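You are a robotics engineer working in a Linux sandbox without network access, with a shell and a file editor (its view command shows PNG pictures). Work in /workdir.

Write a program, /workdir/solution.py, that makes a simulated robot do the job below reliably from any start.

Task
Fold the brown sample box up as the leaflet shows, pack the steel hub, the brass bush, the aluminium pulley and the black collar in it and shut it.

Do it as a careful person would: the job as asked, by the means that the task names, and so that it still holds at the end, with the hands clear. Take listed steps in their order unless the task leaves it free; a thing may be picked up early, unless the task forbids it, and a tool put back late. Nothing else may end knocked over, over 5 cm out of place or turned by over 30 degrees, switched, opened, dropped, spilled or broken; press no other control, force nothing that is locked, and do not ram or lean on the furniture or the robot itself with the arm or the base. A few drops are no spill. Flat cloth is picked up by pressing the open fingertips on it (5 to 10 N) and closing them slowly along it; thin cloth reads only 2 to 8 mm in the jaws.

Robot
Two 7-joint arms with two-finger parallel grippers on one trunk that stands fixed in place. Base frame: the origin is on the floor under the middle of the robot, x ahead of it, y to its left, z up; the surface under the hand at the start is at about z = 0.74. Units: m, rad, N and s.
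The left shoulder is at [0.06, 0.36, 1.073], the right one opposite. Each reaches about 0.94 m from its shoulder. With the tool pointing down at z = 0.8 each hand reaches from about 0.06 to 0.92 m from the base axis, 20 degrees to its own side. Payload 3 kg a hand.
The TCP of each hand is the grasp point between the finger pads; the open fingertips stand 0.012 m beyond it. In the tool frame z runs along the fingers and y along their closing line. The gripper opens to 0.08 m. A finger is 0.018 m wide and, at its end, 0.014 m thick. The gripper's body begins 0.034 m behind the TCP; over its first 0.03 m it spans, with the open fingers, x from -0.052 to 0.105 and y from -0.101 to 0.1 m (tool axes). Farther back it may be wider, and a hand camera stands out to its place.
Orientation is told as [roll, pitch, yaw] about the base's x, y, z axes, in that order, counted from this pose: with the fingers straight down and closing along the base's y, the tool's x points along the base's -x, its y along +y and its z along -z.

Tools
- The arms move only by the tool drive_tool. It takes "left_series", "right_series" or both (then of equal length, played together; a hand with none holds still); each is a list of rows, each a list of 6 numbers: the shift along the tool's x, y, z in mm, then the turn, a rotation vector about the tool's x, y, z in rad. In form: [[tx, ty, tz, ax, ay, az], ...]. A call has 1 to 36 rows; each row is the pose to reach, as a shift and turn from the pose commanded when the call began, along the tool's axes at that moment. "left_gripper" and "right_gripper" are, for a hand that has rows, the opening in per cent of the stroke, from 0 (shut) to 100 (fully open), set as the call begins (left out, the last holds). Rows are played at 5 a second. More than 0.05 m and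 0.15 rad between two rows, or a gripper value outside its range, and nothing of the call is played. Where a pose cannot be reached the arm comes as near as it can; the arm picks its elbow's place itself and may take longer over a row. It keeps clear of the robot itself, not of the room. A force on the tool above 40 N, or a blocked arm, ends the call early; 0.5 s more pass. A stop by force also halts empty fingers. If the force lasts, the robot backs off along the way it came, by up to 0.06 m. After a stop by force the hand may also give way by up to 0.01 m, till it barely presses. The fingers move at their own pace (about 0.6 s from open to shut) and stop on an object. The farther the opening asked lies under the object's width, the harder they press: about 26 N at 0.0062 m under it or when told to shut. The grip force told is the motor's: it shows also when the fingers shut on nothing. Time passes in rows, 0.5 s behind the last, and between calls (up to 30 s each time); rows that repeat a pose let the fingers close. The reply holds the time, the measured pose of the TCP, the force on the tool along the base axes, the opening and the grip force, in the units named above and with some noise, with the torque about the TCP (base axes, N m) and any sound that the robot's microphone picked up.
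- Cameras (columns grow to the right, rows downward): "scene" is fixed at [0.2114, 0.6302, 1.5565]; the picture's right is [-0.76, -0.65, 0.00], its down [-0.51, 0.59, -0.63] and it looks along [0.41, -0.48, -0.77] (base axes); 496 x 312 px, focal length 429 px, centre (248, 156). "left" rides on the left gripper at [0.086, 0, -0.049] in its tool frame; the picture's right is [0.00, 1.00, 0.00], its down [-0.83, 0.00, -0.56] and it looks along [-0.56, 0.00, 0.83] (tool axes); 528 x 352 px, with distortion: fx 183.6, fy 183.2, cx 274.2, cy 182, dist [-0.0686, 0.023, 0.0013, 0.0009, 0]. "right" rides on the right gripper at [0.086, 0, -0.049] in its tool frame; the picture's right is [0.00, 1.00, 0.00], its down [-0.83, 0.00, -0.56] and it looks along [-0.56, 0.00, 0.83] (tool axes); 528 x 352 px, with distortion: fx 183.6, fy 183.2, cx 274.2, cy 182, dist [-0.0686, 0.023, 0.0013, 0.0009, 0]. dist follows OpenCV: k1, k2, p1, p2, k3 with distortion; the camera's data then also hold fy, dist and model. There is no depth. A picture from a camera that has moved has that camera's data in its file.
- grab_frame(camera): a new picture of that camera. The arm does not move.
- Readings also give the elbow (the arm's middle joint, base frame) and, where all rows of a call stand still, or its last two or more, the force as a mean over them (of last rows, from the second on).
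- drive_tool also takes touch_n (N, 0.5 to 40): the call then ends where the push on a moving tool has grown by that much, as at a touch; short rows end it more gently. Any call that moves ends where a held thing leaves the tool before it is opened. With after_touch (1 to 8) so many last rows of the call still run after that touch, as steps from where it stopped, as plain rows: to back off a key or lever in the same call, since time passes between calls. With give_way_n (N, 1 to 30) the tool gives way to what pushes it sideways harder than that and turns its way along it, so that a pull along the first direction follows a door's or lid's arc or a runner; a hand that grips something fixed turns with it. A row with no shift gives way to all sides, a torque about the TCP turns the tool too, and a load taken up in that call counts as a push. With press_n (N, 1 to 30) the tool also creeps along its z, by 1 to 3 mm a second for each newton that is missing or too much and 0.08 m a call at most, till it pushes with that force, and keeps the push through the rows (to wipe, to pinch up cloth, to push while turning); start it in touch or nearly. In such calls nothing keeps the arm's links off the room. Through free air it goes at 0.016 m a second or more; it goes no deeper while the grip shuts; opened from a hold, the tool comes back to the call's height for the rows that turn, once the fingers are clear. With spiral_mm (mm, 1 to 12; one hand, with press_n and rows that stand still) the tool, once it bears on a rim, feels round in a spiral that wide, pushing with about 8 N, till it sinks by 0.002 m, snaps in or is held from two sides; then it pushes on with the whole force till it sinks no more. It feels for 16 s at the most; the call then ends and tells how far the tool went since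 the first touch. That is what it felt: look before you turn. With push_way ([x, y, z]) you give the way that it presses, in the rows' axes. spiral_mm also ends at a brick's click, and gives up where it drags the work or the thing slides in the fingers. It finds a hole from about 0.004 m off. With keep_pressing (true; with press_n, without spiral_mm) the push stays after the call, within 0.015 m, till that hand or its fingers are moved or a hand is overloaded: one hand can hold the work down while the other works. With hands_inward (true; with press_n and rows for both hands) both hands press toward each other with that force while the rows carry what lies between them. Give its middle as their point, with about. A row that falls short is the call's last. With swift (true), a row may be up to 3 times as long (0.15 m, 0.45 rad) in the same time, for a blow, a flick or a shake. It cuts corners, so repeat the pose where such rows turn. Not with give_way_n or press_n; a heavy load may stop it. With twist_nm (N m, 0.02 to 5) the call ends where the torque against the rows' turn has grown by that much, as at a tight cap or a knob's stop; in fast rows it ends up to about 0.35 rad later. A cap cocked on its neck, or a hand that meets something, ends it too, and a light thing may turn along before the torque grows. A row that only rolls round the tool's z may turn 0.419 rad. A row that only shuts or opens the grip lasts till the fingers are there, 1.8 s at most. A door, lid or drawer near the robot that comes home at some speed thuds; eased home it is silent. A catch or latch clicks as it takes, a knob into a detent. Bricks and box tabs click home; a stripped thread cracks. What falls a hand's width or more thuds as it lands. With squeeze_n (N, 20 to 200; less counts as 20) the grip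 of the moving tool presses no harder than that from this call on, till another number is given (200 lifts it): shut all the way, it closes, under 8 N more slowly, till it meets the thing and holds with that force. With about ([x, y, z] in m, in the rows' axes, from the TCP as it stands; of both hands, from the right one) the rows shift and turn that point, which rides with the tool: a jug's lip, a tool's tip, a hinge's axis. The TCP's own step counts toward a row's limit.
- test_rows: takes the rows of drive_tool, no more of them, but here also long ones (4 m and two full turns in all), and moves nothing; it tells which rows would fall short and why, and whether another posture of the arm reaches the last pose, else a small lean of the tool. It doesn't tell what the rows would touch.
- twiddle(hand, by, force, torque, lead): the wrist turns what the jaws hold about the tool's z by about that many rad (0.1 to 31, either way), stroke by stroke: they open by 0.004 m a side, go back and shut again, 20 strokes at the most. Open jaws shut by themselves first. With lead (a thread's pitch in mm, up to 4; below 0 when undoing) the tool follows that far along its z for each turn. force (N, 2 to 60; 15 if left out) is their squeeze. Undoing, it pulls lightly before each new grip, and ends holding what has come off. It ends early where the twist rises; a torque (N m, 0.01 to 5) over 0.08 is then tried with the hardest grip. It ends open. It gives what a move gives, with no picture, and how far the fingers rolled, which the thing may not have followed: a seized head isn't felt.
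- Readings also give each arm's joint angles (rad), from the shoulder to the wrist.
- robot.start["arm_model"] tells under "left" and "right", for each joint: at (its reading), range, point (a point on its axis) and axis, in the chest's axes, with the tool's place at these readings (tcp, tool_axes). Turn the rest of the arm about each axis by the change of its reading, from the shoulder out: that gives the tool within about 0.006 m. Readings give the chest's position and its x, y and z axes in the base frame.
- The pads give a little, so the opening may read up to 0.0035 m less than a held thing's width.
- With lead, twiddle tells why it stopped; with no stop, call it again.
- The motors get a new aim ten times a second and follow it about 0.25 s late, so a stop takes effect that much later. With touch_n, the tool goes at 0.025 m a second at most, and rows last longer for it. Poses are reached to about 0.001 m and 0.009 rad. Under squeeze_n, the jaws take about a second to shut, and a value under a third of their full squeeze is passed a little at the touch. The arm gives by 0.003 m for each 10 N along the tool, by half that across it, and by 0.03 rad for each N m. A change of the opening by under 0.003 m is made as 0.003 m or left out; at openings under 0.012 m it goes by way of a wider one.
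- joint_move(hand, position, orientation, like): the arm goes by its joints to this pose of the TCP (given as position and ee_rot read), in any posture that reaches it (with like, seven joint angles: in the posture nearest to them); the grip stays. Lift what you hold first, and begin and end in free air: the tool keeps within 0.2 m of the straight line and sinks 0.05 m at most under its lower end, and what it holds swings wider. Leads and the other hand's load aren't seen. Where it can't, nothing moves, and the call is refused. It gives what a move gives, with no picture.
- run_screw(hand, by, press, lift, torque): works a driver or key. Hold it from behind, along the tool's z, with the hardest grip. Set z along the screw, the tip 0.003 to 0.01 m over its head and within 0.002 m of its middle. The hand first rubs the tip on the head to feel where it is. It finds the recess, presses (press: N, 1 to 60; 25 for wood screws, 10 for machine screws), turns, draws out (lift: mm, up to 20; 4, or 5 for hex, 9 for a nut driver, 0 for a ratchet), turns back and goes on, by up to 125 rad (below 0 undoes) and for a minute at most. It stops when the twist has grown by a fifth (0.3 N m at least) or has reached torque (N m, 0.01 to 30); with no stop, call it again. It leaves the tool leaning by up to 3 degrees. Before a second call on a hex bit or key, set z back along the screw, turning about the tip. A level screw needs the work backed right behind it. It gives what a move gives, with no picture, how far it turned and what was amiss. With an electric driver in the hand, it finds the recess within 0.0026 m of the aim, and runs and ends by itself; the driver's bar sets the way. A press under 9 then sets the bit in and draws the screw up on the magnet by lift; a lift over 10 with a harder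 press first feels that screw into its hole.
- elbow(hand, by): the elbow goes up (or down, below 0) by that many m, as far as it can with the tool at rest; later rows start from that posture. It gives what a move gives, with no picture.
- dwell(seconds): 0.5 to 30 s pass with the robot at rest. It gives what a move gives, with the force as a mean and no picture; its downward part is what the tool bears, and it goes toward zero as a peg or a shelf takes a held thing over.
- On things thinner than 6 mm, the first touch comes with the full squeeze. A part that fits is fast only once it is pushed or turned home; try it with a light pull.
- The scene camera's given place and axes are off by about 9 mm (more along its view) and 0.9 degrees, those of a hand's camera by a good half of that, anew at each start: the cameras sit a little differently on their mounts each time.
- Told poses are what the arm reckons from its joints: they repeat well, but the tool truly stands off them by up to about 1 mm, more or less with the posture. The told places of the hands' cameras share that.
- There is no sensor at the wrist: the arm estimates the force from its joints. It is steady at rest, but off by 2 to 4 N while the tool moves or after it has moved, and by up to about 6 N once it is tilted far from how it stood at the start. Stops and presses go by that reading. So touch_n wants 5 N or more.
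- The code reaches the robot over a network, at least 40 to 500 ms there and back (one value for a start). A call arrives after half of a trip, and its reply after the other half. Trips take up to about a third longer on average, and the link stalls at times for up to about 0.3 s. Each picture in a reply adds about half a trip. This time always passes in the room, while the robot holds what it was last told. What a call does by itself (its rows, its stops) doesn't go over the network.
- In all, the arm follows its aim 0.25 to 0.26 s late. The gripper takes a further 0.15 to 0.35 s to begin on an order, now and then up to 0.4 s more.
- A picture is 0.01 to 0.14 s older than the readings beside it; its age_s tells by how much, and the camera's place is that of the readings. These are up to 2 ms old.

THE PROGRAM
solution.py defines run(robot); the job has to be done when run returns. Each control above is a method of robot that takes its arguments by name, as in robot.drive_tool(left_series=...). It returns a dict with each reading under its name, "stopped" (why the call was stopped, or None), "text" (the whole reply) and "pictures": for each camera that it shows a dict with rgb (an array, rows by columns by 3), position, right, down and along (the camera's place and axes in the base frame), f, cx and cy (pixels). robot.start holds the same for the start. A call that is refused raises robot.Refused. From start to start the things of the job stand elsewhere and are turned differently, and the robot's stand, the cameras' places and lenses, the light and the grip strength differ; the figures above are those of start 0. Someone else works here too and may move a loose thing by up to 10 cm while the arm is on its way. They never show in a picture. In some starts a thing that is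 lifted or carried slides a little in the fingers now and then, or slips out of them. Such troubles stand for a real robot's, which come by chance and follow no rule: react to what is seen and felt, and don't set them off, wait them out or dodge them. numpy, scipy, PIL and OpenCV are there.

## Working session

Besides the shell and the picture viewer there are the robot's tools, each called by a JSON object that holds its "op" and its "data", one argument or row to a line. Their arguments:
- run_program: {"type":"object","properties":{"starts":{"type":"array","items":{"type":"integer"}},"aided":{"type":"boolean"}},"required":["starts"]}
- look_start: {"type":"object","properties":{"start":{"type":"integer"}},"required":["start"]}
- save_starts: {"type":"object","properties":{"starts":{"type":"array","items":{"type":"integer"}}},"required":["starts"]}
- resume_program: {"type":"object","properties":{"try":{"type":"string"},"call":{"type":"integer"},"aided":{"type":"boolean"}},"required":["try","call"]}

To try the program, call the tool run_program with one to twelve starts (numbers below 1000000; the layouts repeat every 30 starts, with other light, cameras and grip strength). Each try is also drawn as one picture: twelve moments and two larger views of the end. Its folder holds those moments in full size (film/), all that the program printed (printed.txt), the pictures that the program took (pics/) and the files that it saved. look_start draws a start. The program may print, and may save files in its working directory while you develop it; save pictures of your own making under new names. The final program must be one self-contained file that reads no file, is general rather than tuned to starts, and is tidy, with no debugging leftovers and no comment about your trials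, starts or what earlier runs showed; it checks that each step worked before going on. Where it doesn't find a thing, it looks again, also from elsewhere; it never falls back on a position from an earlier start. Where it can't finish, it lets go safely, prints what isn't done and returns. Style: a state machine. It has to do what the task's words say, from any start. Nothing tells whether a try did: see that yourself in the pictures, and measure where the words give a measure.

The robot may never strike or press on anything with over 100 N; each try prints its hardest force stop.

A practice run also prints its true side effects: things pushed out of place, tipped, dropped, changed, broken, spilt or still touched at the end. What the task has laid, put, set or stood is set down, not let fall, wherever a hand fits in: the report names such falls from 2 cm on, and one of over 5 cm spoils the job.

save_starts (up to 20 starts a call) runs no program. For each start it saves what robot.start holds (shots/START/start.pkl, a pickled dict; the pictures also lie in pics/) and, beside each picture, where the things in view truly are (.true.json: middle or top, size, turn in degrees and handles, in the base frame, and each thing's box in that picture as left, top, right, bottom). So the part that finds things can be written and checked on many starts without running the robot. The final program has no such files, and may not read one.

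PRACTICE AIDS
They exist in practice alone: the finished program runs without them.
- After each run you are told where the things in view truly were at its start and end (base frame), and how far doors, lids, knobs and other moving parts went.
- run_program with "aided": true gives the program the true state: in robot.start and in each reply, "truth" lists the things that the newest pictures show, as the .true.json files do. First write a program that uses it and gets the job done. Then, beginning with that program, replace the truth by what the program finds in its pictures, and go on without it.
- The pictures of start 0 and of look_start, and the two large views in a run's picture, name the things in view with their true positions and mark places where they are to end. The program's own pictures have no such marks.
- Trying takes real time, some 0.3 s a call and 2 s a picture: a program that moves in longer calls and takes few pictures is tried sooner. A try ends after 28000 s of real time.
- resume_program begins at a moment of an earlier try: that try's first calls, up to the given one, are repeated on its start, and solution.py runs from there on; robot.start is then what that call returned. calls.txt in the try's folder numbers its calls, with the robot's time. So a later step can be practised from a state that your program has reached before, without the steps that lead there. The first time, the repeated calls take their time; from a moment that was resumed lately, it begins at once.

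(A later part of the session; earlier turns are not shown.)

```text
truly, at the end (base frame, m): brown sample box middle [0.492, -0.007, 0.742], turned -19.0 degrees; steel hub middle [0.816, -0.287, 0.75], turned 93.0 degrees; brown sample box inside top [0.492, -0.006, 0.743], turned -19.0 degrees; brass bush middle [0.7, -0.3, 0.75], turned -74.0 degrees; aluminium pulley middle [0.8, -0.183, 0.75], turned -179.0 degrees; black collar middle [0.752, -0.247, 0.748], turned -172.0 degrees; brown sample box left lid wing middle [0.46, 0.214, 0.742], turned to 0.2 degrees (shut 90.0, open 0.0); brown sample box lid middle [0.555, 0.179, 0.742], turned to 0.0 degrees (shut 90.0, open 0.0); brown sample box left back ear middle [0.435, 0.117, 0.765], turned to -11.1 degrees (shut 90.0, open 0.0); leaflet middle [0.651, 0.34, 0.762], turned -102.0 degrees; brown sample box right lid wing middle [0.651, 0.15, 0.741], turned to 0.0 degrees (shut 90.0, open 0.0); brown sample box back wall middle [0.524, 0.088, 0.742], turned to -0.0 degrees (shut 90.0, open 0.0); brown sample box right back ear middle [0.581, 0.055, 0.767], turned to 58.8 degrees (shut 90.0, open 0.0); brown sample box left side middle [0.408, 0.021, 0.766], turned to 84.2 degrees (shut 90.0, open 0.0); brown sample box right side middle [0.575, -0.035, 0.766], turned to 86.0 degrees (shut 90.0, open 0.0); brown sample box left front ear middle [0.411, -0.06, 0.768], turned to 84.2 degrees (shut 90.0, open 0.0)
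truly, parts that move: brown sample box right back ear turns from 90 (shut) to 0 (open) degrees: 0 at the start, -20 to 88.8 on the way, 58.8 at the end; brown sample box right side turns from 90 (shut) to 0 (open) degrees: 0 at the start, 0 to 144.9 on the way, 86 at the end; brown sample box right lid wing turns from 90 (shut) to 0 (open) degrees: 0 at the start, 0 to 0.1 on the way, 0 at the end; brown sample box back wall turns from 90 (shut) to 0 (open) degrees: -0 at the start, -0.1 to 0.2 on the way, -0 at the end; brown sample box lid turns from 90 (shut) to 0 (open) degrees: 0 at the start, 0 to 0.1 on the way, 0 at the end; brown sample box right front ear turns from 90 (shut) to 0 (open) degrees: -0 at the start, -19.6 to 141 on the way, 83.4 at the end; brown sample box left back ear turns from 90 (shut) to 0 (open) degrees: 0 at the start, -24.2 to 0 on the way, -11.1 at the end; brown sample box lid flap turns from 90 (shut) to 0 (open) degrees: 0 at the start, 0 to 0 on the way, -0 at the end
Setback while laying the blank ready: the part is not where it was seen
Setback while folding the sides up: the left hand could not get to its place
Setback while folding the sides up: the left hand fell short
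Setback while turning the ears in: stopped in row 29 (right hand): the force on the tool passed its limit at 54 N (the readings ar
Setback while turning the ears in: the part is not where it was seen
Setback while turning the ears in: the part is not where it was seen
Not done: turning the ears in, folding the front wall up, locking the inner wall, folding the wings, folding the flap, folding the back wall
[325] end Ls84 Rs86 Lf84 Rf83 Lb-11 Rb59 clicks0 [ 396.2 -161.8   10. ] [ 290.4 -211.1   10. ] [347.9 -68.3  10. ] [ 322.8 -144.2

start 6: the program ran to its end; ended at 1148 s after 499 calls; force stops 1, the hardest at 40 N; side effects: none; picture: runs/099_start6/film.png
truly, at the start (base frame, m): brown sample box middle [0.568, 0.298, 0.741], turned 168.0 degrees; steel hub middle [0.537, -0.09, 0.75], turned 76.0 degrees; brown sample box inside top [0.568, 0.296, 0.743], turned 168.0 degrees; brass bush middle [0.825, -0.072, 0.75], turned 110.0 degrees; aluminium pulley middle [0.708, -0.077, 0.75], turned 73.0 degrees; black collar middle [0.642, -0.183, 0.748], turned -103.0 degrees; brown sample box left side middle [0.677, 0.275, 0.741], turned to 0.0 degrees (shut 90.0, open 0.0); brown sample box front wall middle [0.589, 0.396, 0.741], turned to -0.0 degrees (shut 90.0, open 0.0); brown sample box back wall middle [0.548, 0.199, 0.741], turned to -0.0 degrees (shut 90.0, open 0.0); brown sample box left front ear middle [0.697, 0.376, 0.741], turned to -0.0 degrees (shut 90.0, open 0.0); brown sample box left back ear middle [0.656, 0.177, 0.741], turned to 0.0 degrees (shut 90.0, open 0.0); brown sample box wall top middle [0.594, 0.423, 0.741], turned to -0.0 degrees (shut 90.0, open 0.0); brown sample box lid flap middle [0.51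, 0.016, 0.741], turned to 0.0 degrees (shut 90.0, open 0.0); brown sample box right side middle [0.46, 0.32, 0.741], turned to 0.0 degrees (shut 90.0, open 0.0); brown sample box inner wall middle [0.6, 0.45, 0.741], turned to 0.0 degrees (shut 90.0, open 0.0); leaflet middle [0.891, 0.212, 0.873], turned -91.0 degrees
truly, at the end (base frame, m): brown sample box middle [0.521, -0.278, 0.742], turned -35.0 degrees; steel hub middle [0.684, -0.344, 0.75], turned 75.0 degrees; brown sample box inside top [0.522, -0.277, 0.743], turned -35.0 degrees; brass bush middle [0.816, -0.296, 0.75], turned 55.0 degrees; aluminium pulley middle [0.808, -0.22, 0.75], turned 73.0 degrees; black collar middle [0.741, -0.291, 0.748], turned -104.0 degrees; brown sample box left lid wing middle [0.552, -0.057, 0.742], turned to 1.3 degrees (shut 90.0, open 0.0); brown sample box right back ear middle [0.615, -0.249, 0.766], turned to 82.1 degrees (shut 90.0, open 0.0); brown sample box right lid wing middle [0.717, -0.171, 0.742], turned to 0.8 degrees (shut 90.0, open 0.0); brown sample box lid middle [0.633, -0.117, 0.741], turned to 0.0 degrees (shut 90.0, open 0.0); brown sample box back wall middle [0.578, -0.195, 0.742], turned to -0.0 degrees (shut 90.0, open 0.0); brown sample box right side middle [0.593, -0.328, 0.766], turned to 88.8 degrees (shut 90.0, open 0.0); brown sample box lid flap middle [0.684, -0.042, 0.742], turned to 0.6 degrees (shut 90.0, open 0.0); brown sample box left back ear middle [0.515, -0.181, 0.766], turned to 83.4 degrees (shut 90.0, open 0.0); brown sample box right front ear middle [0.527, -0.371, 0.766], turned to 89.6 degrees (shut 90.0, open 0.0); brown sample box wall top middle [0.48, -0.339, 0.79], turned to 81.9 degrees (shut 90.0, open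 0.0)
truly, parts that move: brown sample box left side turns from 90 (shut) to 0 (open) degrees: 0 at the start, 0 to 151.8 on the way, 88.8 at the end; brown sample box front wall turns from 90 (shut) to 0 (open) degrees: -0 at the start, -0 to 91.3 on the way, 89.5 at the end; brown sample box back wall turns from 90 (shut) to 0 (open) degrees: -0 at the start, -1.2 to 5.8 on the way, -0 at the end; brown sample box left front ear turns from 90 (shut) to 0 (open) degrees: -0 at the start, -42.8 to 144.9 on the way, 89.6 at the end; brown sample box left back ear turns from 90 (shut) to 0 (open) degrees: 0 at the start, -43.3 to 141.1 on the way, 83.4 at the end; brown sample box wall top turns from 90 (shut) to 0 (open) degrees: -0 at the start, -0.5 to 88.1 on the way, 81.9 at the end; brown sample box lid flap turns from 90 (shut) to 0 (open) degrees: 0 at the start, 0 to 0.7 on the way, 0.6 at the end; brown sample box right side turns from 90 (shut) to 0 (open) degrees: 0 at the start, 0 to 137.8 on the way, 88.8 at the end
Setback while folding the sides up: stopped in row 20 (right hand): the force on the tool passed its limit at 40 N (the readings a
Setback while folding the wings: the left hand fell short
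Setback while folding the wings: the left hand fell short
Setback while folding the wings: the left hand fell short
Not done: folding the wings, folding the flap, folding the back wall up, packing the parts, shutting the lid
[499] end Ls89 Rs89 Lf90 Rf90 Lb83 Rb82 F90 Top82 In97 clicks2 [171.5  38.5  10. ] [252.8 153.1  10. ] [203.  211.1  10. ] [188.3

start 9: the program ran to its end; ended at 171 s after 88 calls; force stops 0; side effects: none; picture: runs/099_start9/film.png
truly, at the start (base frame, m): brown sample box middle [0.452, 0.194, 0.741], turned -25.0 degrees; steel hub middle [0.704, -0.156, 0.75], turned 147.0 degrees; brown sample box inside top [0.453, 0.196, 0.743], turned -25.0 degrees; brass bush middle [0.403, -0.143, 0.75], turned 119.0 degrees; aluminium pulley middle [0.577, -0.17, 0.75], turned 48.0 degrees; black collar middle [0.485, 0.004, 0.748], turned -44.0 degrees; brown sample box right side middle [0.553, 0.147, 0.741], turned to 0.0 degrees (shut 90.0, open 0.0); brown sample box back wall middle [0.495, 0.285, 0.741], turned to -0.0 degrees (shut 90.0, open 0.0); brown sample box right back ear middle [0.595, 0.238, 0.741], turned to 0.0 degrees (shut 90.0, open 0.0); brown sample box front wall middle [0.41, 0.103, 0.741], turned to -0.0 degrees (shut 90.0, open 0.0); brown sample box right front ear middle [0.509, 0.055, 0.741], turned to -0.0 degrees (shut 90.0, open 0.0); brown sample box wall top middle [0.398, 0.078, 0.741], turned to -0.0 degrees (shut 90.0, open 0.0); brown sample box left side middle [0.352, 0.241, 0.741], turned to 0.0 degrees (shut 90.0, open 0.0); brown sample box left back ear middle [0.394, 0.331, 0.741], turned to 0.0 degrees (shut 90.0, open 0.0); brown sample box lid middle [0.535, 0.372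, 0.741], turned to 0.0 degrees (shut 90.0, open 0.0); brown sample box right lid wing middle [0.627, 0.333, 0.741], turned to 0.0 degrees (shut 90.0, open 0.0)
truly, at the end (base frame, m): brown sample box middle [0.449, 0.197, 0.742], turned -23.0 degrees; steel hub middle [0.769, -0.223, 0.75], turned 147.0 degrees; brown sample box inside top [0.45, 0.198, 0.743], turned -23.0 degrees; brass bush middle [0.403, -0.143, 0.75], turned 119.0 degrees; aluminium pulley middle [0.678, -0.301, 0.75], turned 48.0 degrees; black collar middle [0.485, 0.004, 0.748], turned -44.0 degrees; brown sample box right back ear middle [0.59, 0.245, 0.742], turned to -0.0 degrees (shut 90.0, open 0.0); leaflet middle [0.767, 0.391, 0.873], turned -110.0 degrees; brown sample box right side middle [0.551, 0.153, 0.742], turned to -0.0 degrees (shut 90.0, open 0.0); brown sample box right lid wing middle [0.62, 0.34, 0.741], turned to 0.0 degrees (shut 90.0, open 0.0); brown sample box back wall middle [0.489, 0.289, 0.742], turned to -0.0 degrees (shut 90.0, open 0.0); brown sample box lid middle [0.527, 0.377, 0.741], turned to 0.0 degrees (shut 90.0, open 0.0); brown sample box right front ear middle [0.51, 0.059, 0.742], turned to 0.0 degrees (shut 90.0, open 0.0); brown sample box lid flap middle [0.563, 0.461, 0.741], turned to 0.0 degrees (shut 90.0, open 0.0); brown sample box front wall middle [0.409, 0.104, 0.742], turned to 0.0 degrees (shut 90.0, open 0.0); brown sample box left back ear middle [0.387, 0.332, 0.742], turned to 0.0 degrees (shut 90.0, open 0.0)
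truly, parts that move: brown sample box right side turns from 90 (shut) to 0 (open) degrees: 0 at the start, 0 to 0 on the way, -0 at the end; brown sample box back wall turns from 90 (shut) to 0 (open) degrees: -0 at the start, -0 to -0 on the way, -0 at the end; brown sample box right back ear turns from 90 (shut) to 0 (open) degrees: 0 at the start, 0 to 0 on the way, -0 at the end; brown sample box front wall turns from 90 (shut) to 0 (open) degrees: -0 at the start, -0 to -0 on the way, 0 at the end; brown sample box right front ear turns from 90 (shut) to 0 (open) degrees: -0 at the start, -0 to -0 on the way, 0 at the end; brown sample box wall top turns from 90 (shut) to 0 (open) degrees: -0 at the start, -0 to -0 on the way, -0 at the end; brown sample box left side turns from 90 (shut) to 0 (open) degrees: 0 at the start, 0 to 0 on the way, 0 at the end; brown sample box left back ear turns from 90 (shut) to 0 (open) degrees: 0 at the start, 0 to 0 on the way, 0 at the end
Setback while laying the blank ready: the right hand could not get to its place
Setback while laying the blank ready: the right hand could not get to its place
Setback while laying the blank ready: the right hand could not get to its place
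Not done: laying the blank ready, folding the sides up, turning the ears in, folding the front wall up, locking the inner wall, folding the 
[88] end  clicks0 [ 459.3 -259.9   10. ] [  91.3 -330.5   10. ] [ 406.3 -367.4   10. ] [ 108.8 -163.1    8. ]

start 10: the program ran to its end; ended at 639 s after 301 calls; force stops 0; side effects: none; picture: runs/099_start10/film.png
truly, at the start (base frame, m): brown sample box middle [0.658, 0.276, 0.741], turned 157.0 degrees; steel hub middle [0.614, -0.221, 0.75], turned 62.0 degrees; brown sample box inside top [0.658, 0.275, 0.743], turned 157.0 degrees; brass bush middle [0.824, -0.016, 0.75], turned 143.0 degrees; aluminium pulley middle [0.8, -0.243, 0.75], turned 126.0 degrees; black collar middle [0.628, -0.142, 0.748], turned -124.0 degrees; brown sample box right back ear middle [0.518, 0.226, 0.741], turned to 0.0 degrees (shut 90.0, open 0.0); brown sample box right side middle [0.556, 0.319, 0.741], turned to 0.0 degrees (shut 90.0, open 0.0); brown sample box lid flap middle [0.548, 0.011, 0.741], turned to 0.0 degrees (shut 90.0, open 0.0); brown sample box back wall middle [0.62, 0.183, 0.741], turned to -0.0 degrees (shut 90.0, open 0.0); brown sample box right lid wing middle [0.489, 0.131, 0.741], turned to 0.0 degrees (shut 90.0, open 0.0); brown sample box right front ear middle [0.596, 0.413, 0.741], turned to -0.0 degrees (shut 90.0, open 0.0); brown sample box lid middle [0.583, 0.095, 0.741], turned to 0.0 degrees (shut 90.0, open 0.0); brown sample box front wall middle [0.697, 0.369, 0.741], turned to -0.0 degrees (shut 90.0, open 0.0); brown sample box left lid wing middle [0.674, 0.054, 0.741], turned to 0.0 degrees (shut 90.0, open 0.0); brown sample box wall top middle [0.708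, 0.395, 0.741], turned to -0.0 degrees (shut 90.0, open 0.0)
truly, at the end (base frame, m): brown sample box middle [0.616, 0.048, 0.742], turned -26.0 degrees; steel hub middle [0.661, -0.266, 0.75], turned 62.0 degrees; brown sample box inside top [0.617, 0.05, 0.743], turned -26.0 degrees; brass bush middle [0.791, -0.151, 0.75], turned 164.0 degrees; aluminium pulley middle [0.8, -0.243, 0.75], turned 126.0 degrees; black collar middle [0.717, -0.214, 0.748], turned -144.0 degrees; brown sample box right back ear middle [0.744, 0.098, 0.765], turned to -6.4 degrees (shut 90.0, open 0.0); brown sample box right lid wing middle [0.793, 0.184, 0.742], turned to 0.3 degrees (shut 90.0, open 0.0); brown sample box lid middle [0.702, 0.225, 0.741], turned to 0.0 degrees (shut 90.0, open 0.0); brown sample box back wall middle [0.66, 0.139, 0.742], turned to -0.0 degrees (shut 90.0, open 0.0); brown sample box lid flap middle [0.741, 0.307, 0.742], turned to 0.0 degrees (shut 90.0, open 0.0); brown sample box right front ear middle [0.639, -0.048, 0.77], turned to 83.2 degrees (shut 90.0, open 0.0); brown sample box right side middle [0.698, 0.009, 0.765], turned to 80.4 degrees (shut 90.0, open 0.0); brown sample box inner wall middle [0.549, -0.091, 0.742], turned to -0.0 degrees (shut 90.0, open 0.0); brown sample box wall top middle [0.561, -0.067, 0.742], turned to 0.0 degrees (shut 90.0, open 0.0); brown sample box left back ear middle [0.575, 0.179, 0.765], turned to -9.7 degrees (shut 90.0, open 0.0)
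truly, parts that move: brown sample box right back ear turns from 90 (shut) to 0 (open) degrees: 0 at the start, -18.4 to 0 on the way, -6.4 at the end; brown sample box right side turns from 90 (shut) to 0 (open) degrees: 0 at the start, 0 to 144.3 on the way, 80.4 at the end; brown sample box lid flap turns from 90 (shut) to 0 (open) degrees: 0 at the start, 0 to 0 on the way, 0 at the end; brown sample box back wall turns from 90 (shut) to 0 (open) degrees: -0 at the start, -0 to 0.6 on the way, -0 at the end; brown sample box right lid wing turns from 90 (shut) to 0 (open) degrees: 0 at the start, 0 to 0.3 on the way, 0.3 at the end; brown sample box right front ear turns from 90 (shut) to 0 (open) degrees: -0 at the start, -18 to 140.3 on the way, 83.2 at the end; brown sample box lid turns from 90 (shut) to 0 (open) degrees: 0 at the start, 0 to 0 on the way, 0 at the end; brown sample box front wall turns from 90 (shut) to 0 (open) degrees: -0 at the start, -0 to -0 on the way, 0 at the end
Setback while turning the ears in: the left hand could not get to its place
Setback while turning the ears in: the left hand could not get to its place
Setback while turning the ears in: the left hand could not get to its place
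Not done: turning the ears in, folding the front wall up, locking the inner wall, folding the wings, folding the flap, folding the back wall
[301] end Ls82 Rs80 Lf85 Rf83 Lb-10 Rb-6 clicks0 [ 177.4 -263.1   10. ] [ 244.1 -102.9   10. ] [ 292.4 -181.8   10. ] [ 205.1 -191

start 14: the program ran to its end; ended at 186 s after 111 calls; force stops 0; side effects: none; picture: runs/099_start14/film.png
truly, at the start (base frame, m): brown sample box middle [0.656, 0.299, 0.741], turned -12.0 degrees; steel hub middle [0.756, 0.102, 0.75], turned 94.0 degrees; brown sample box inside top [0.656, 0.3, 0.743], turned -12.0 degrees; brass bush middle [0.725, -0.028, 0.75], turned 80.0 degrees; aluminium pulley middle [0.577, -0.236, 0.75], turned -61.0 degrees; black collar middle [0.526, -0.103, 0.748], turned 76.0 degrees; brown sample box left side middle [0.548, 0.322, 0.741], turned to 0.0 degrees (shut 90.0, open 0.0); brown sample box left front ear middle [0.526, 0.222, 0.741], turned to -0.0 degrees (shut 90.0, open 0.0); brown sample box left back ear middle [0.569, 0.42, 0.741], turned to 0.0 degrees (shut 90.0, open 0.0); brown sample box front wall middle [0.634, 0.2, 0.741], turned to -0.0 degrees (shut 90.0, open 0.0); brown sample box back wall middle [0.677, 0.397, 0.741], turned to -0.0 degrees (shut 90.0, open 0.0); brown sample box wall top middle [0.629, 0.173, 0.741], turned to -0.0 degrees (shut 90.0, open 0.0); brown sample box inner wall middle [0.623, 0.147, 0.741], turned to 0.0 degrees (shut 90.0, open 0.0); brown sample box left lid wing middle [0.6, 0.515, 0.741], turned to 0.0 degrees (shut 90.0, open 0.0); brown sample box right side middle [0.764, 0.275, 0.741], turned to 0.0 degrees (shut 90.0, open 0.0); brown sample box lid middle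 [0.697, 0.49, 0.741], turned to 0.0 degrees (shut 90.0, open 0.0)
truly, at the end (base frame, m): brown sample box middle [0.656, 0.299, 0.741], turned -12.0 degrees; steel hub middle [0.716, -0.148, 0.75], turned 68.0 degrees; brown sample box inside top [0.656, 0.3, 0.743], turned -12.0 degrees; brass bush middle [0.768, -0.092, 0.75], turned 80.0 degrees; aluminium pulley middle [0.584, -0.26, 0.75], turned -61.0 degrees; black collar middle [0.526, -0.103, 0.748], turned 76.0 degrees; brown sample box left front ear middle [0.526, 0.222, 0.741], turned to -0.0 degrees (shut 90.0, open 0.0); brown sample box inner wall middle [0.623, 0.147, 0.741], turned to 0.0 degrees (shut 90.0, open 0.0); brown sample box wall top middle [0.629, 0.173, 0.741], turned to -0.0 degrees (shut 90.0, open 0.0); brown sample box front wall middle [0.634, 0.2, 0.741], turned to -0.0 degrees (shut 90.0, open 0.0); brown sample box left side middle [0.548, 0.322, 0.741], turned to 0.0 degrees (shut 90.0, open 0.0)
truly, parts that move: brown sample box left side turns from 90 (shut) to 0 (open) degrees: 0 at the start, 0 to 0 on the way, 0 at the end; brown sample box left front ear turns from 90 (shut) to 0 (open) degrees: -0 at the start, -0 to -0 on the way, -0 at the end; brown sample box left back ear turns from 90 (shut) to 0 (open) degrees: 0 at the start, 0 to 0 on the way, 0 at the end; brown sample box front wall turns from 90 (shut) to 0 (open) degrees: -0 at the start, -0 to -0 on the way, -0 at the end; brown sample box back wall turns from 90 (shut) to 0 (open) degrees: -0 at the start, -0 to -0 on the way, -0 at the end; brown sample box wall top turns from 90 (shut) to 0 (open) degrees: -0 at the start, -0 to -0 on the way, -0 at the end; brown sample box inner wall turns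 from 90 (shut) to 0 (open) degrees: 0 at the start, 0 to 0 on the way, 0 at the end; brown sample box left lid wing turns from 90 (shut) to 0 (open) degrees: 0 at the start, 0 to 0 on the way, 0 at the end
Setback while laying the blank ready: the right hand could not get to its place
Setback while laying the blank ready: the right hand could not get to its place
Setback while laying the blank ready: the right hand could not get to its place
Not done: laying the blank ready, folding the sides up, turning the ears in, folding the front wall up, locking the inner wall, folding the 
[111] end  clicks0 [ 151.5 -424.8   10. ] [ 190.8 -359.3   10. ] [  45.6 -561.8   10. ] [ -43.7 -420.2    8. ]

start 17: the program ran to its end; ended at 197 s after 118 calls; force stops 0; side effects: none; picture: runs/099_start17/film.png
truly, at the start (base frame, m): brown sample box middle [0.581, 0.267, 0.741], turned 25.0 degrees; steel hub middle [0.712, -0.096, 0.75], turned -30.0 degrees; brown sample box inside top [0.581, 0.269, 0.743], turned 25.0 degrees; brass bush middle [0.541, -0.01, 0.75], turned 53.0 degrees; aluminium pulley middle [0.485, -0.176, 0.75], turned -30.0 degrees; black collar middle [0.651, -0.003, 0.748], turned -157.0 degrees; brown sample box right side middle [0.682, 0.314, 0.741], turned to 0.0 degrees (shut 90.0, open 0.0); brown sample box front wall middle [0.624, 0.176, 0.741], turned to -0.0 degrees (shut 90.0, open 0.0); brown sample box right front ear middle [0.725, 0.221, 0.741], turned to -0.0 degrees (shut 90.0, open 0.0); brown sample box wall top middle [0.635, 0.151, 0.741], turned to -0.0 degrees (shut 90.0, open 0.0); brown sample box back wall middle [0.539, 0.358, 0.741], turned to -0.0 degrees (shut 90.0, open 0.0); brown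 sample box inner wall middle [0.647, 0.126, 0.741], turned to 0.0 degrees (shut 90.0, open 0.0); brown sample box right back ear middle [0.639, 0.404, 0.741], turned to 0.0 degrees (shut 90.0, open 0.0); brown sample box left side middle [0.481, 0.22, 0.741], turned to 0.0 degrees (shut 90.0, open 0.0); brown sample box left front ear middle [0.524, 0.128, 0.741], turned to -0.0 degrees (shut 90.0, open 0.0); brown sample box left back ear middle [0.439, 0.311, 0.741], turned to 0.0 degrees (shut 90.0, open 0.0)
truly, at the end (base frame, m): brown sample box middle [0.581, 0.267, 0.741], turned 25.0 degrees; steel hub middle [0.74, -0.131, 0.75], turned -30.0 degrees; brown sample box inside top [0.581, 0.269, 0.743], turned 25.0 degrees; brass bush middle [0.685, -0.188, 0.767], turned 51.0 degrees; aluminium pulley middle [0.464, -0.243, 0.75], turned -30.0 degrees; black collar middle [0.685, -0.182, 0.748], turned -157.0 degrees; brown sample box inner wall middle [0.647, 0.126, 0.741], turned to 0.0 degrees (shut 90.0, open 0.0); brown sample box wall top middle [0.635, 0.151, 0.741], turned to -0.0 degrees (shut 90.0, open 0.0); brown sample box left front ear middle [0.524, 0.128, 0.741], turned to -0.0 degrees (shut 90.0, open 0.0)
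truly, parts that move: brown sample box right side turns from 90 (shut) to 0 (open) degrees: 0 at the start, 0 to 0 on the way, 0 at the end; brown sample box front wall turns from 90 (shut) to 0 (open) degrees: -0 at the start, -0 to -0 on the way, -0 at the end; brown sample box right front ear turns from 90 (shut) to 0 (open) degrees: -0 at the start, -0 to -0 on the way, -0 at the end; brown sample box wall top turns from 90 (shut) to 0 (open) degrees: -0 at the start, -0 to -0 on the way, -0 at the end; brown sample box back wall turns from 90 (shut) to 0 (open) degrees: -0 at the start, -0 to -0 on the way, -0 at the end; brown sample box inner wall turns from 90 (shut) to 0 (open) degrees: 0 at the start, 0 to 0 on the way, 0 at the end; brown sample box right back ear turns from 90 (shut) to 0 (open) degrees: 0 at the start, 0 to 0 on the way, 0 at the end; brown sample box left side turns from 90 (shut) to 0 (open) degrees: 0 at the start, 0 to 0 on the way, 0 at the end
Setback while laying the blank ready: the right hand could not get to its place
Setback while laying the blank ready: the right hand could not get to its place
Setback while laying the blank ready: the right hand fell short
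Not done: laying the blank ready, folding the sides up, turning the ears in, folding the front wall up, locking the inner wall, folding the 
[118] end  clicks0 [ -24.1 -427.9   10. ] [ -98.  -456.3   27. ] [-321.6 -412.8   10. ] [ -95.5 -450.9    8. ]

start 20: the program ran to its end; ended at 564 s after 274 calls; force stops 0; side effects: none; picture: runs/099_start20/film.png
truly, at the start (base frame, m): brown sample box middle [0.547, 0.227, 0.741], turned -19.0 degrees; steel hub middle [0.686, 0.001, 0.75], turned 99.0 degrees; brown sample box inside top [0.547, 0.229, 0.743], turned -19.0 degrees; brass bush middle [0.636, -0.15, 0.75], turned -58.0 degrees; aluminium pulley middle [0.622, -0.072, 0.75], turned -162.0 degrees; black collar middle [0.723, -0.123, 0.748], turned 74.0 degrees; brown sample box back wall middle [0.58, 0.322, 0.741], turned to -0.0 degrees (shut 90.0, open 0.0); brown sample box lid middle [0.611, 0.413, 0.741], turned to 0.0 degrees (shut 90.0, open 0.0); brown sample box left lid wing middle [0.517, 0.448, 0.741], turned to 0.0 degrees (shut 90.0, open 0.0); brown sample box left back ear middle [0.475, 0.358, 0.741], turned to 0.0 degrees (shut 90.0, open 0.0); brown sample box right lid wing middle [0.707, 0.383, 0.741], turned to 0.0 degrees (shut 90.0, open 0.0); brown sample box right back ear middle [0.684, 0.286, 0.741], turned to 0.0 degrees (shut 90.0, open 0.0); brown sample box lid flap middle [0.641, 0.499, 0.741], turned to 0.0 degrees (shut 90.0, open 0.0); brown sample box left side middle [0.442, 0.264, 0.741], turned to 0.0 degrees (shut 90.0, open 0.0); brown sample box right side middle [0.651, 0.191, 0.741], turned to 0.0 degrees (shut 90.0, open 0.0); leaflet middle [0.91, 0.365, 0.873], turned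 -101.0 degrees
truly, at the end (base frame, m): brown sample box middle [0.579, -0.015, 0.742], turned -26.0 degrees; steel hub middle [0.804, -0.209, 0.75], turned 129.0 degrees; brown sample box inside top [0.579, -0.014, 0.743], turned -26.0 degrees; brass bush middle [0.693, -0.208, 0.75], turned -58.0 degrees; aluminium pulley middle [0.636, -0.26, 0.75], turned -163.0 degrees; black collar middle [0.753, -0.152, 0.748], turned 74.0 degrees; brown sample box right back ear middle [0.708, 0.033, 0.764], turned to -8.8 degrees (shut 90.0, open 0.0); brown sample box right lid wing middle [0.756, 0.12, 0.742], turned to 0.1 degrees (shut 90.0, open 0.0); brown sample box lid middle [0.664, 0.161, 0.741], turned to 0.0 degrees (shut 90.0, open 0.0); brown sample box back wall middle [0.623, 0.075, 0.742], turned to -0.0 degrees (shut 90.0, open 0.0); brown sample box lid flap middle [0.704, 0.243, 0.742], turned to 0.0 degrees (shut 90.0, open 0.0); brown sample box right side middle [0.66, -0.055, 0.765], turned to 79.4 degrees (shut 90.0, open 0.0); brown sample box right front ear middle [0.601, -0.112, 0.77], turned to 82.7 degrees (shut 90.0, open 0.0); brown sample box inner wall middle [0.511, -0.155, 0.742], turned to -0.0 degrees (shut 90.0, open 0.0); brown sample box wall top middle [0.522, -0.13, 0.742], turned to -0.0 degrees (shut 90.0, open 0.0); brown sample box left front ear middle [0.49, -0.057, 0.769], turned to 83.1 degrees (shut 90.0, open 0.0)
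truly, parts that move: brown sample box back wall turns from 90 (shut) to 0 (open) degrees: -0 at the start, -0.2 to -0 on the way, -0 at the end; brown sample box lid turns from 90 (shut) to 0 (open) degrees: 0 at the start, 0 to 0 on the way, 0 at the end; brown sample box left lid wing turns from 90 (shut) to 0 (open) degrees: 0 at the start, 0 to 0 on the way, 0 at the end; brown sample box left back ear turns from 90 (shut) to 0 (open) degrees: 0 at the start, -22.1 to 0 on the way, -9.6 at the end; brown sample box right lid wing turns from 90 (shut) to 0 (open) degrees: 0 at the start, 0 to 0.1 on the way, 0.1 at the end; brown sample box right back ear turns from 90 (shut) to 0 (open) degrees: 0 at the start, -21.9 to 0 on the way, -8.8 at the end; brown sample box lid flap turns from 90 (shut) to 0 (open) degrees: 0 at the start, 0 to 0 on the way, 0 at the end; brown sample box left side turns from 90 (shut) to 0 (open) degrees: 0 at the start, 0 to 145.6 on the way, 82.3 at the end
Setback while turning the ears in: the left hand could not get to its place
Setback while turning the ears in: the left hand could not get to its place
Setback while turning the ears in: the left hand could not get to its place
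Not done: turning the ears in, folding the front wall up, locking the inner wall, folding the wings, folding the flap, folding the back wall
[274] end Ls82 Rs79 Lf83 Rf83 Lb-10 Rb-9 clicks0 [287.8 -75.2  10. ] [ 187.6 -123.    10. ] [ 159.3 -194.8   10. ] [216.9 -46.4

start 21: the program ran to its end; ended at 938 s after 408 calls; force stops 0; side effects: none; picture: runs/099_start21/film.png
truly, at the start (base frame, m): brown sample box middle [0.443, 0.296, 0.741], turned -15.0 degrees; steel hub middle [0.357, 0.052, 0.75], turned -46.0 degrees; brown sample box inside top [0.444, 0.298, 0.743], turned -15.0 degrees; brass bush middle [0.611, -0.062, 0.75], turned -125.0 degrees; aluminium pulley middle [0.57, 0.036, 0.75], turned 108.0 degrees; black collar middle [0.392, -0.105, 0.748], turned 160.0 degrees; brown sample box back wall middle [0.469, 0.394, 0.741], turned to -0.0 degrees (shut 90.0, open 0.0); brown sample box left side middle [0.336, 0.325, 0.741], turned to 0.0 degrees (shut 90.0, open 0.0); brown sample box left back ear middle [0.362, 0.422, 0.741], turned to 0.0 degrees (shut 90.0, open 0.0); brown sample box front wall middle [0.417, 0.199, 0.741], turned to -0.0 degrees (shut 90.0, open 0.0); brown sample box right side middle [0.55, 0.268, 0.741], turned to 0.0 degrees (shut 90.0, open 0.0); brown sample box right back ear middle [0.576, 0.365, 0.741], turned to 0.0 degrees (shut 90.0, open 0.0); brown sample box wall top middle [0.41, 0.173, 0.741], turned to -0.0 degrees (shut 90.0, open 0.0); brown sample box left front ear middle [0.31, 0.226, 0.741], turned to -0.0 degrees (shut 90.0, open 0.0); brown sample box inner wall middle [0.403, 0.147, 0.741], turned to 0.0 degrees (shut 90.0, open 0.0); brown sample box lid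 middle [0.494, 0.486, 0.741], turned to 0.0 degrees (shut 90.0, open 0.0)
truly, at the end (base frame, m): brown sample box middle [0.449, -0.203, 0.742], turned -35.0 degrees; steel hub middle [0.64, -0.233, 0.75], turned -46.0 degrees; brown sample box inside top [0.45, -0.202, 0.743], turned -35.0 degrees; brass bush middle [0.74, -0.02, 0.75], turned -126.0 degrees; aluminium pulley middle [0.751, -0.096, 0.75], turned 108.0 degrees; black collar middle [0.559, -0.304, 0.748], turned 161.0 degrees; brown sample box left lid wing middle [0.482, 0.017, 0.748], turned to 19.3 degrees (shut 90.0, open 0.0); brown sample box right back ear middle [0.542, -0.175, 0.766], turned to 83.7 degrees (shut 90.0, open 0.0); brown sample box right lid wing middle [0.645, -0.098, 0.742], turned to 1.4 degrees (shut 90.0, open 0.0); brown sample box lid middle [0.562, -0.043, 0.741], turned to 0.0 degrees (shut 90.0, open 0.0); brown sample box back wall middle [0.507, -0.121, 0.742], turned to -0.0 degrees (shut 90.0, open 0.0); brown sample box right side middle [0.52, -0.253, 0.766], turned to 88.8 degrees (shut 90.0, open 0.0); brown sample box lid flap middle [0.614, 0.032, 0.742], turned to 0.1 degrees (shut 90.0, open 0.0); brown sample box left back ear middle [0.443, -0.106, 0.766], turned to 84.1 degrees (shut 90.0, open 0.0); brown sample box right front ear middle [0.454, -0.296, 0.766], turned to 89.6 degrees (shut 90.0, open 0.0); brown sample box wall top middle [0.406, -0.263, 0.79], turned to 81.3 degrees (shut 90.0, open 0.0)
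truly, parts that move: brown sample box back wall turns from 90 (shut) to 0 (open) degrees: -0 at the start, -0.2 to 6.3 on the way, -0 at the end; brown sample box left side turns from 90 (shut) to 0 (open) degrees: 0 at the start, 0 to 145.2 on the way, 88.8 at the end; brown sample box left back ear turns from 90 (shut) to 0 (open) degrees: 0 at the start, -21.2 to 142.4 on the way, 84.1 at the end; brown sample box front wall turns from 90 (shut) to 0 (open) degrees: -0 at the start, -0 to 91.5 on the way, 89.5 at the end; brown sample box right side turns from 90 (shut) to 0 (open) degrees: 0 at the start, 0 to 146.3 on the way, 88.8 at the end; brown sample box right back ear turns from 90 (shut) to 0 (open) degrees: 0 at the start, -23.9 to 141.7 on the way, 83.7 at the end; brown sample box wall top turns from 90 (shut) to 0 (open) degrees: -0 at the start, -0 to 81.4 on the way, 81.3 at the end; brown sample box left front ear turns from 90 (shut) to 0 (open) degrees: -0 at the start, -20.8 to 143.1 on the way, 89.6 at the end
Setback while folding the wings: the edge of the card was not felt
Setback while folding the wings: the left hand fell short
Setback while folding the wings: the left hand fell short
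Not done: folding the wings, folding the flap, folding the back wall up, packing the parts, shutting the lid
[408] end Ls89 Rs89 Lf90 Rf90 Lb84 Rb84 F90 Top81 In98 Lw19 clicks2 [173.8  85.7  10. ] [132.8 317.4  10. ] [185.6 261.6  10. ] [1
```

```bash
cd /workdir; for s in 1 2 5 6 9 10 14 17 20 21; do echo "-- $s $(grep '== lay_blank' runs/099_start$s/trace.txt | head -1 | cut -c1-100)"; done; for s in 9 14 17; do echo "--- $s"; grep -m1 -B5 '^!!' runs/099_start$s/trace.txt | sed -E 's/ t[0-9]+ / /' | cut -c1-330 | sed -n '1,2p;5p'; done
```

```text
-- 1 # [26] == lay_blank  [[540.0, 48.0], [484.0, -112.0]]
-- 2 # [25] == lay_blank  [[444.0, 48.0], [388.0, -104.0]]
-- 5 # [25] == lay_blank  [[524.0, 0.0], [484.0, -280.0]]
-- 6 # [25] == lay_blank  [[564.0, 8.0], [516.0, -280.0]]
-- 9 # [25] == lay_blank  [[460.0, 8.0], [556.0, -200.0]]
-- 10 # [26] == lay_blank  [[612.0, 48.0], [556.0, -144.0]]
-- 14 # [26] == lay_blank  [[572.0, 0.0], [508.0, -112.0]]
-- 17 # [25] == lay_blank  [[588.0, 48.0], [524.0, -112.0]]
-- 20 # [26] == lay_blank  [[572.0, -16.0], [532.0, -136.0]]
-- 21 # [24] == lay_blank  [[428.0, 48.0], [436.0, -200.0]]
--- 9
59 put:1408/rise:716 R(461.1,-247.9,97.4)F(2,0,0)w53 |  
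60 views_from:1305/fly:670 R(285.8,65.8,97.1)F(1,-0,-0)w80 |  as far as the arm can: row 10 (row 10: the arm is stretched; short by 0.03 m and 0.07 rad) [ 0.  -0.6  0.2  2.3  0.1  1.4  0.2] [ 0.5  1.4  0.3  0.5 -0.3  1.1 -1.3]
63 views_from:1305/fly:670 R(284.5,65.9,97.2)F(0,0,-1)w80 |  as far as the arm can: row 1 (row 1: the arm is stretched; short by 0.037 m and 0.087 rad) [ 0.  -0.6  0.2  2.3  0.1  1.4  0.2] [ 0.6  1.4  0.2  0.5 -0.2  1.1 -1.3]
--- 14
74 put:1408/rise:716 R(157.0,-422.8,99.1)F(-0,-2,-1)w53 |  
75 views_from:1305/fly:670 R(64.9,-52.1,96.6)F(1,-2,-1)w80 |   far as the arm can: row 10 (row 10: the arm is stretched; short by 0.015 m and 0.017 rad) [-0.  -0.6  0.2  2.3  0.1  1.4  0.1] [ 0.7  1.4  0.3  0.5 -0.5  0.9 -2.6]
78 views_from:1305/fly:670 R(62.7,-49.3,97.6)F(1,-1,1)w80 |  as far as the arm can: row 1 (row 1: the arm is stretched; short by 0.037 m and 0.017 rad) [-0.  -0.6  0.2  2.3  0.1  1.4  0.1] [ 0.7  1.4  0.2  0.4 -0.4  0.9 -2.6]
--- 17
74 put:1408/rise:716 R(-100.3,-452.7,97.4)F(2,-0,0)w45 |  
75 views_from:1305/fly:670 R(72.6,-99.8,96.4)F(1,1,0)w80 |  s far as the arm can: row 11 (row 11: the arm is stretched; short by 0.027 m and 0.07 rad) [ 0.1 -0.6  0.1  2.3  0.1  1.4  0.2] [ 0.7  1.4  0.3  0.5 -0.3  1.1 -1.2]
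78 views_from:1305/fly:670 R(72.6,-96.8,97.2)F(2,1,1)w80 |  as far as the arm can: row 1 (row 1: the arm is stretched; short by 0.035 m and 0.087 rad) [ 0.1 -0.6  0.1  2.3  0.1  1.4  0.2] [ 0.7  1.4  0.3  0.5 -0.3  1.1 -1.2]
```

```bash
cd /workdir; for s in 10 20; do echo "--- $s"; grep -m1 -B5 '^!!' runs/099_start$s/trace.txt | sed -E 's/ t[0-9]+ / /' | cut -c1-330 | sed -n '2p;5p'; done;  for s in 6 21; do echo "--- $s"; grep -m1 -B2 '^!!.*fell short' runs/099_start$s/trace.txt | sed -E 's/ t[0-9]+ / /' | cut -c1-330; done; cat kin.py | head -40
```

```text
--- 10
261 turn_ears:1045/fly:670 L(116.1,126.2,98.2)F(0,-1,-0)w0 R(0.5,-115.4,100.5)F(-1,1,0)w80 | Rs80 B-0  far as the arm can: row 14 (row 14: the arm is stretched; short by 0.005 m and 0.035 rad) [ 0.2  1.4  0.6  0.4 -0.6  1.6 -3. ] [ 0.2  0.5  0.3  2.1 -0.2  0.6 -0.4]
264 turn_ears:1045/fly:670 L(115.4,123.7,96.6)F(0,0,-0)w0 |  as far as the arm can: row 1 (row 1: the arm is stretched; short by 0.008 m and 0.052 rad) [ 0.2  1.4  0.5  0.4 -0.5  1.6 -3. ] [ 0.2  0.5  0.3  2.1 -0.2  0.6 -0.4]
--- 20
239 turn_ears:1045/fly:670 L(122.7,118.3,92.4)F(1,-1,1)w0 R(0.0,-115.3,99.8)F(-2,-2,0)w80 | B-0  far as the arm can: row 15 (row 15: the arm is stretched; short by 0.007 m and 0.052 rad) [ 0.3  1.3  0.3  0.5 -0.3  1.6 -3. ] [-0.   0.4  0.5  2.3 -0.3  0.5 -0.4]
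242 turn_ears:1045/fly:670 L(122.4,116.8,91.1)F(0,-1,1)w0 |  as far as the arm can: row 1 (row 1: the arm is stretched; short by 0.006 m and 0.035 rad) [ 0.4  1.3  0.3  0.5 -0.3  1.6 -3.1] [-0.   0.4  0.5  2.3 -0.3  0.5 -0.4]
--- 6
441 feel_edge:945/slide:933 L(-133.8,205.8,1.3)F(-5,-1,3)w32 |  
442 feel_edge:945/slide:933 L(-133.8,205.8,1.3)F(-5,-1,2)w32 |  
!! Setback while folding the wings: the left hand fell short
--- 21
381 fold_panel:987/crease:1012 L(-135.7,206.9,3.9)F(-1,1,-1)w32 |  
382 fold_panel:987/crease:1013 L(-123.1,207.1,14.9)F(-7,0,-1)w32 | Lw36 e arm can: row 25 (row 25: the arm would meet the other arm; short by 0.004 m and 0.0 rad) [ 0.8  0.5 -0.1  2.3  0.2  0.3 -0. ] [ 0.6  0.8 -0.1  1.8  0.5  0.8 -2.4]
!! Setback while folding the wings: the left hand fell short
import numpy as np,pickle
from scipy.spatial.transform import Rotation as Rot
AM=pickle.load(open('/workdir/shots/13/start.pkl','rb'))['arm_model']
def fk(h,q,am=AM):
    m=am[h]; R=np.eye(3); t=np.zeros(3); pts=[]; axs=[]
    for p,a,q0,qi in zip(m['point'],m['axis'],m['at'],q):
        p=np.array(p); a=np.array(a)/np.linalg.norm(a)
        pts.append(R@p+t); axs.append(R@a)
        Ri=Rot.from_rotvec(a*(qi-q0)).as_matrix()
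        t=R@(p-Ri@p)+t; R=R@Ri
    return np.array(pts)+[0,0,1.073],np.array(axs),R@m['tcp']+t+[0,0,1.073],R@np.array(m['tool_axes']).T
def segd(a,b,c,d):
    s=np.linspace(0,1,41)[:,None]; P=a+(b-a)*s; Q=c+(d-c)*s
    D=np.linalg.norm(P[:,None]-Q[None],axis=-1); i=np.unravel_index(D.argmin(),D.shape); return D.min(),i[0]/40,i[1]/40
def segs(h,q):
    p,a,t,R=fk(h,q)
    return {'fore':(p[3],p[4]),'wr':(p[4],p[6]),'fl':(p[6]-R[:,2]*0.05,t-R[:,2]*0.1)}
```

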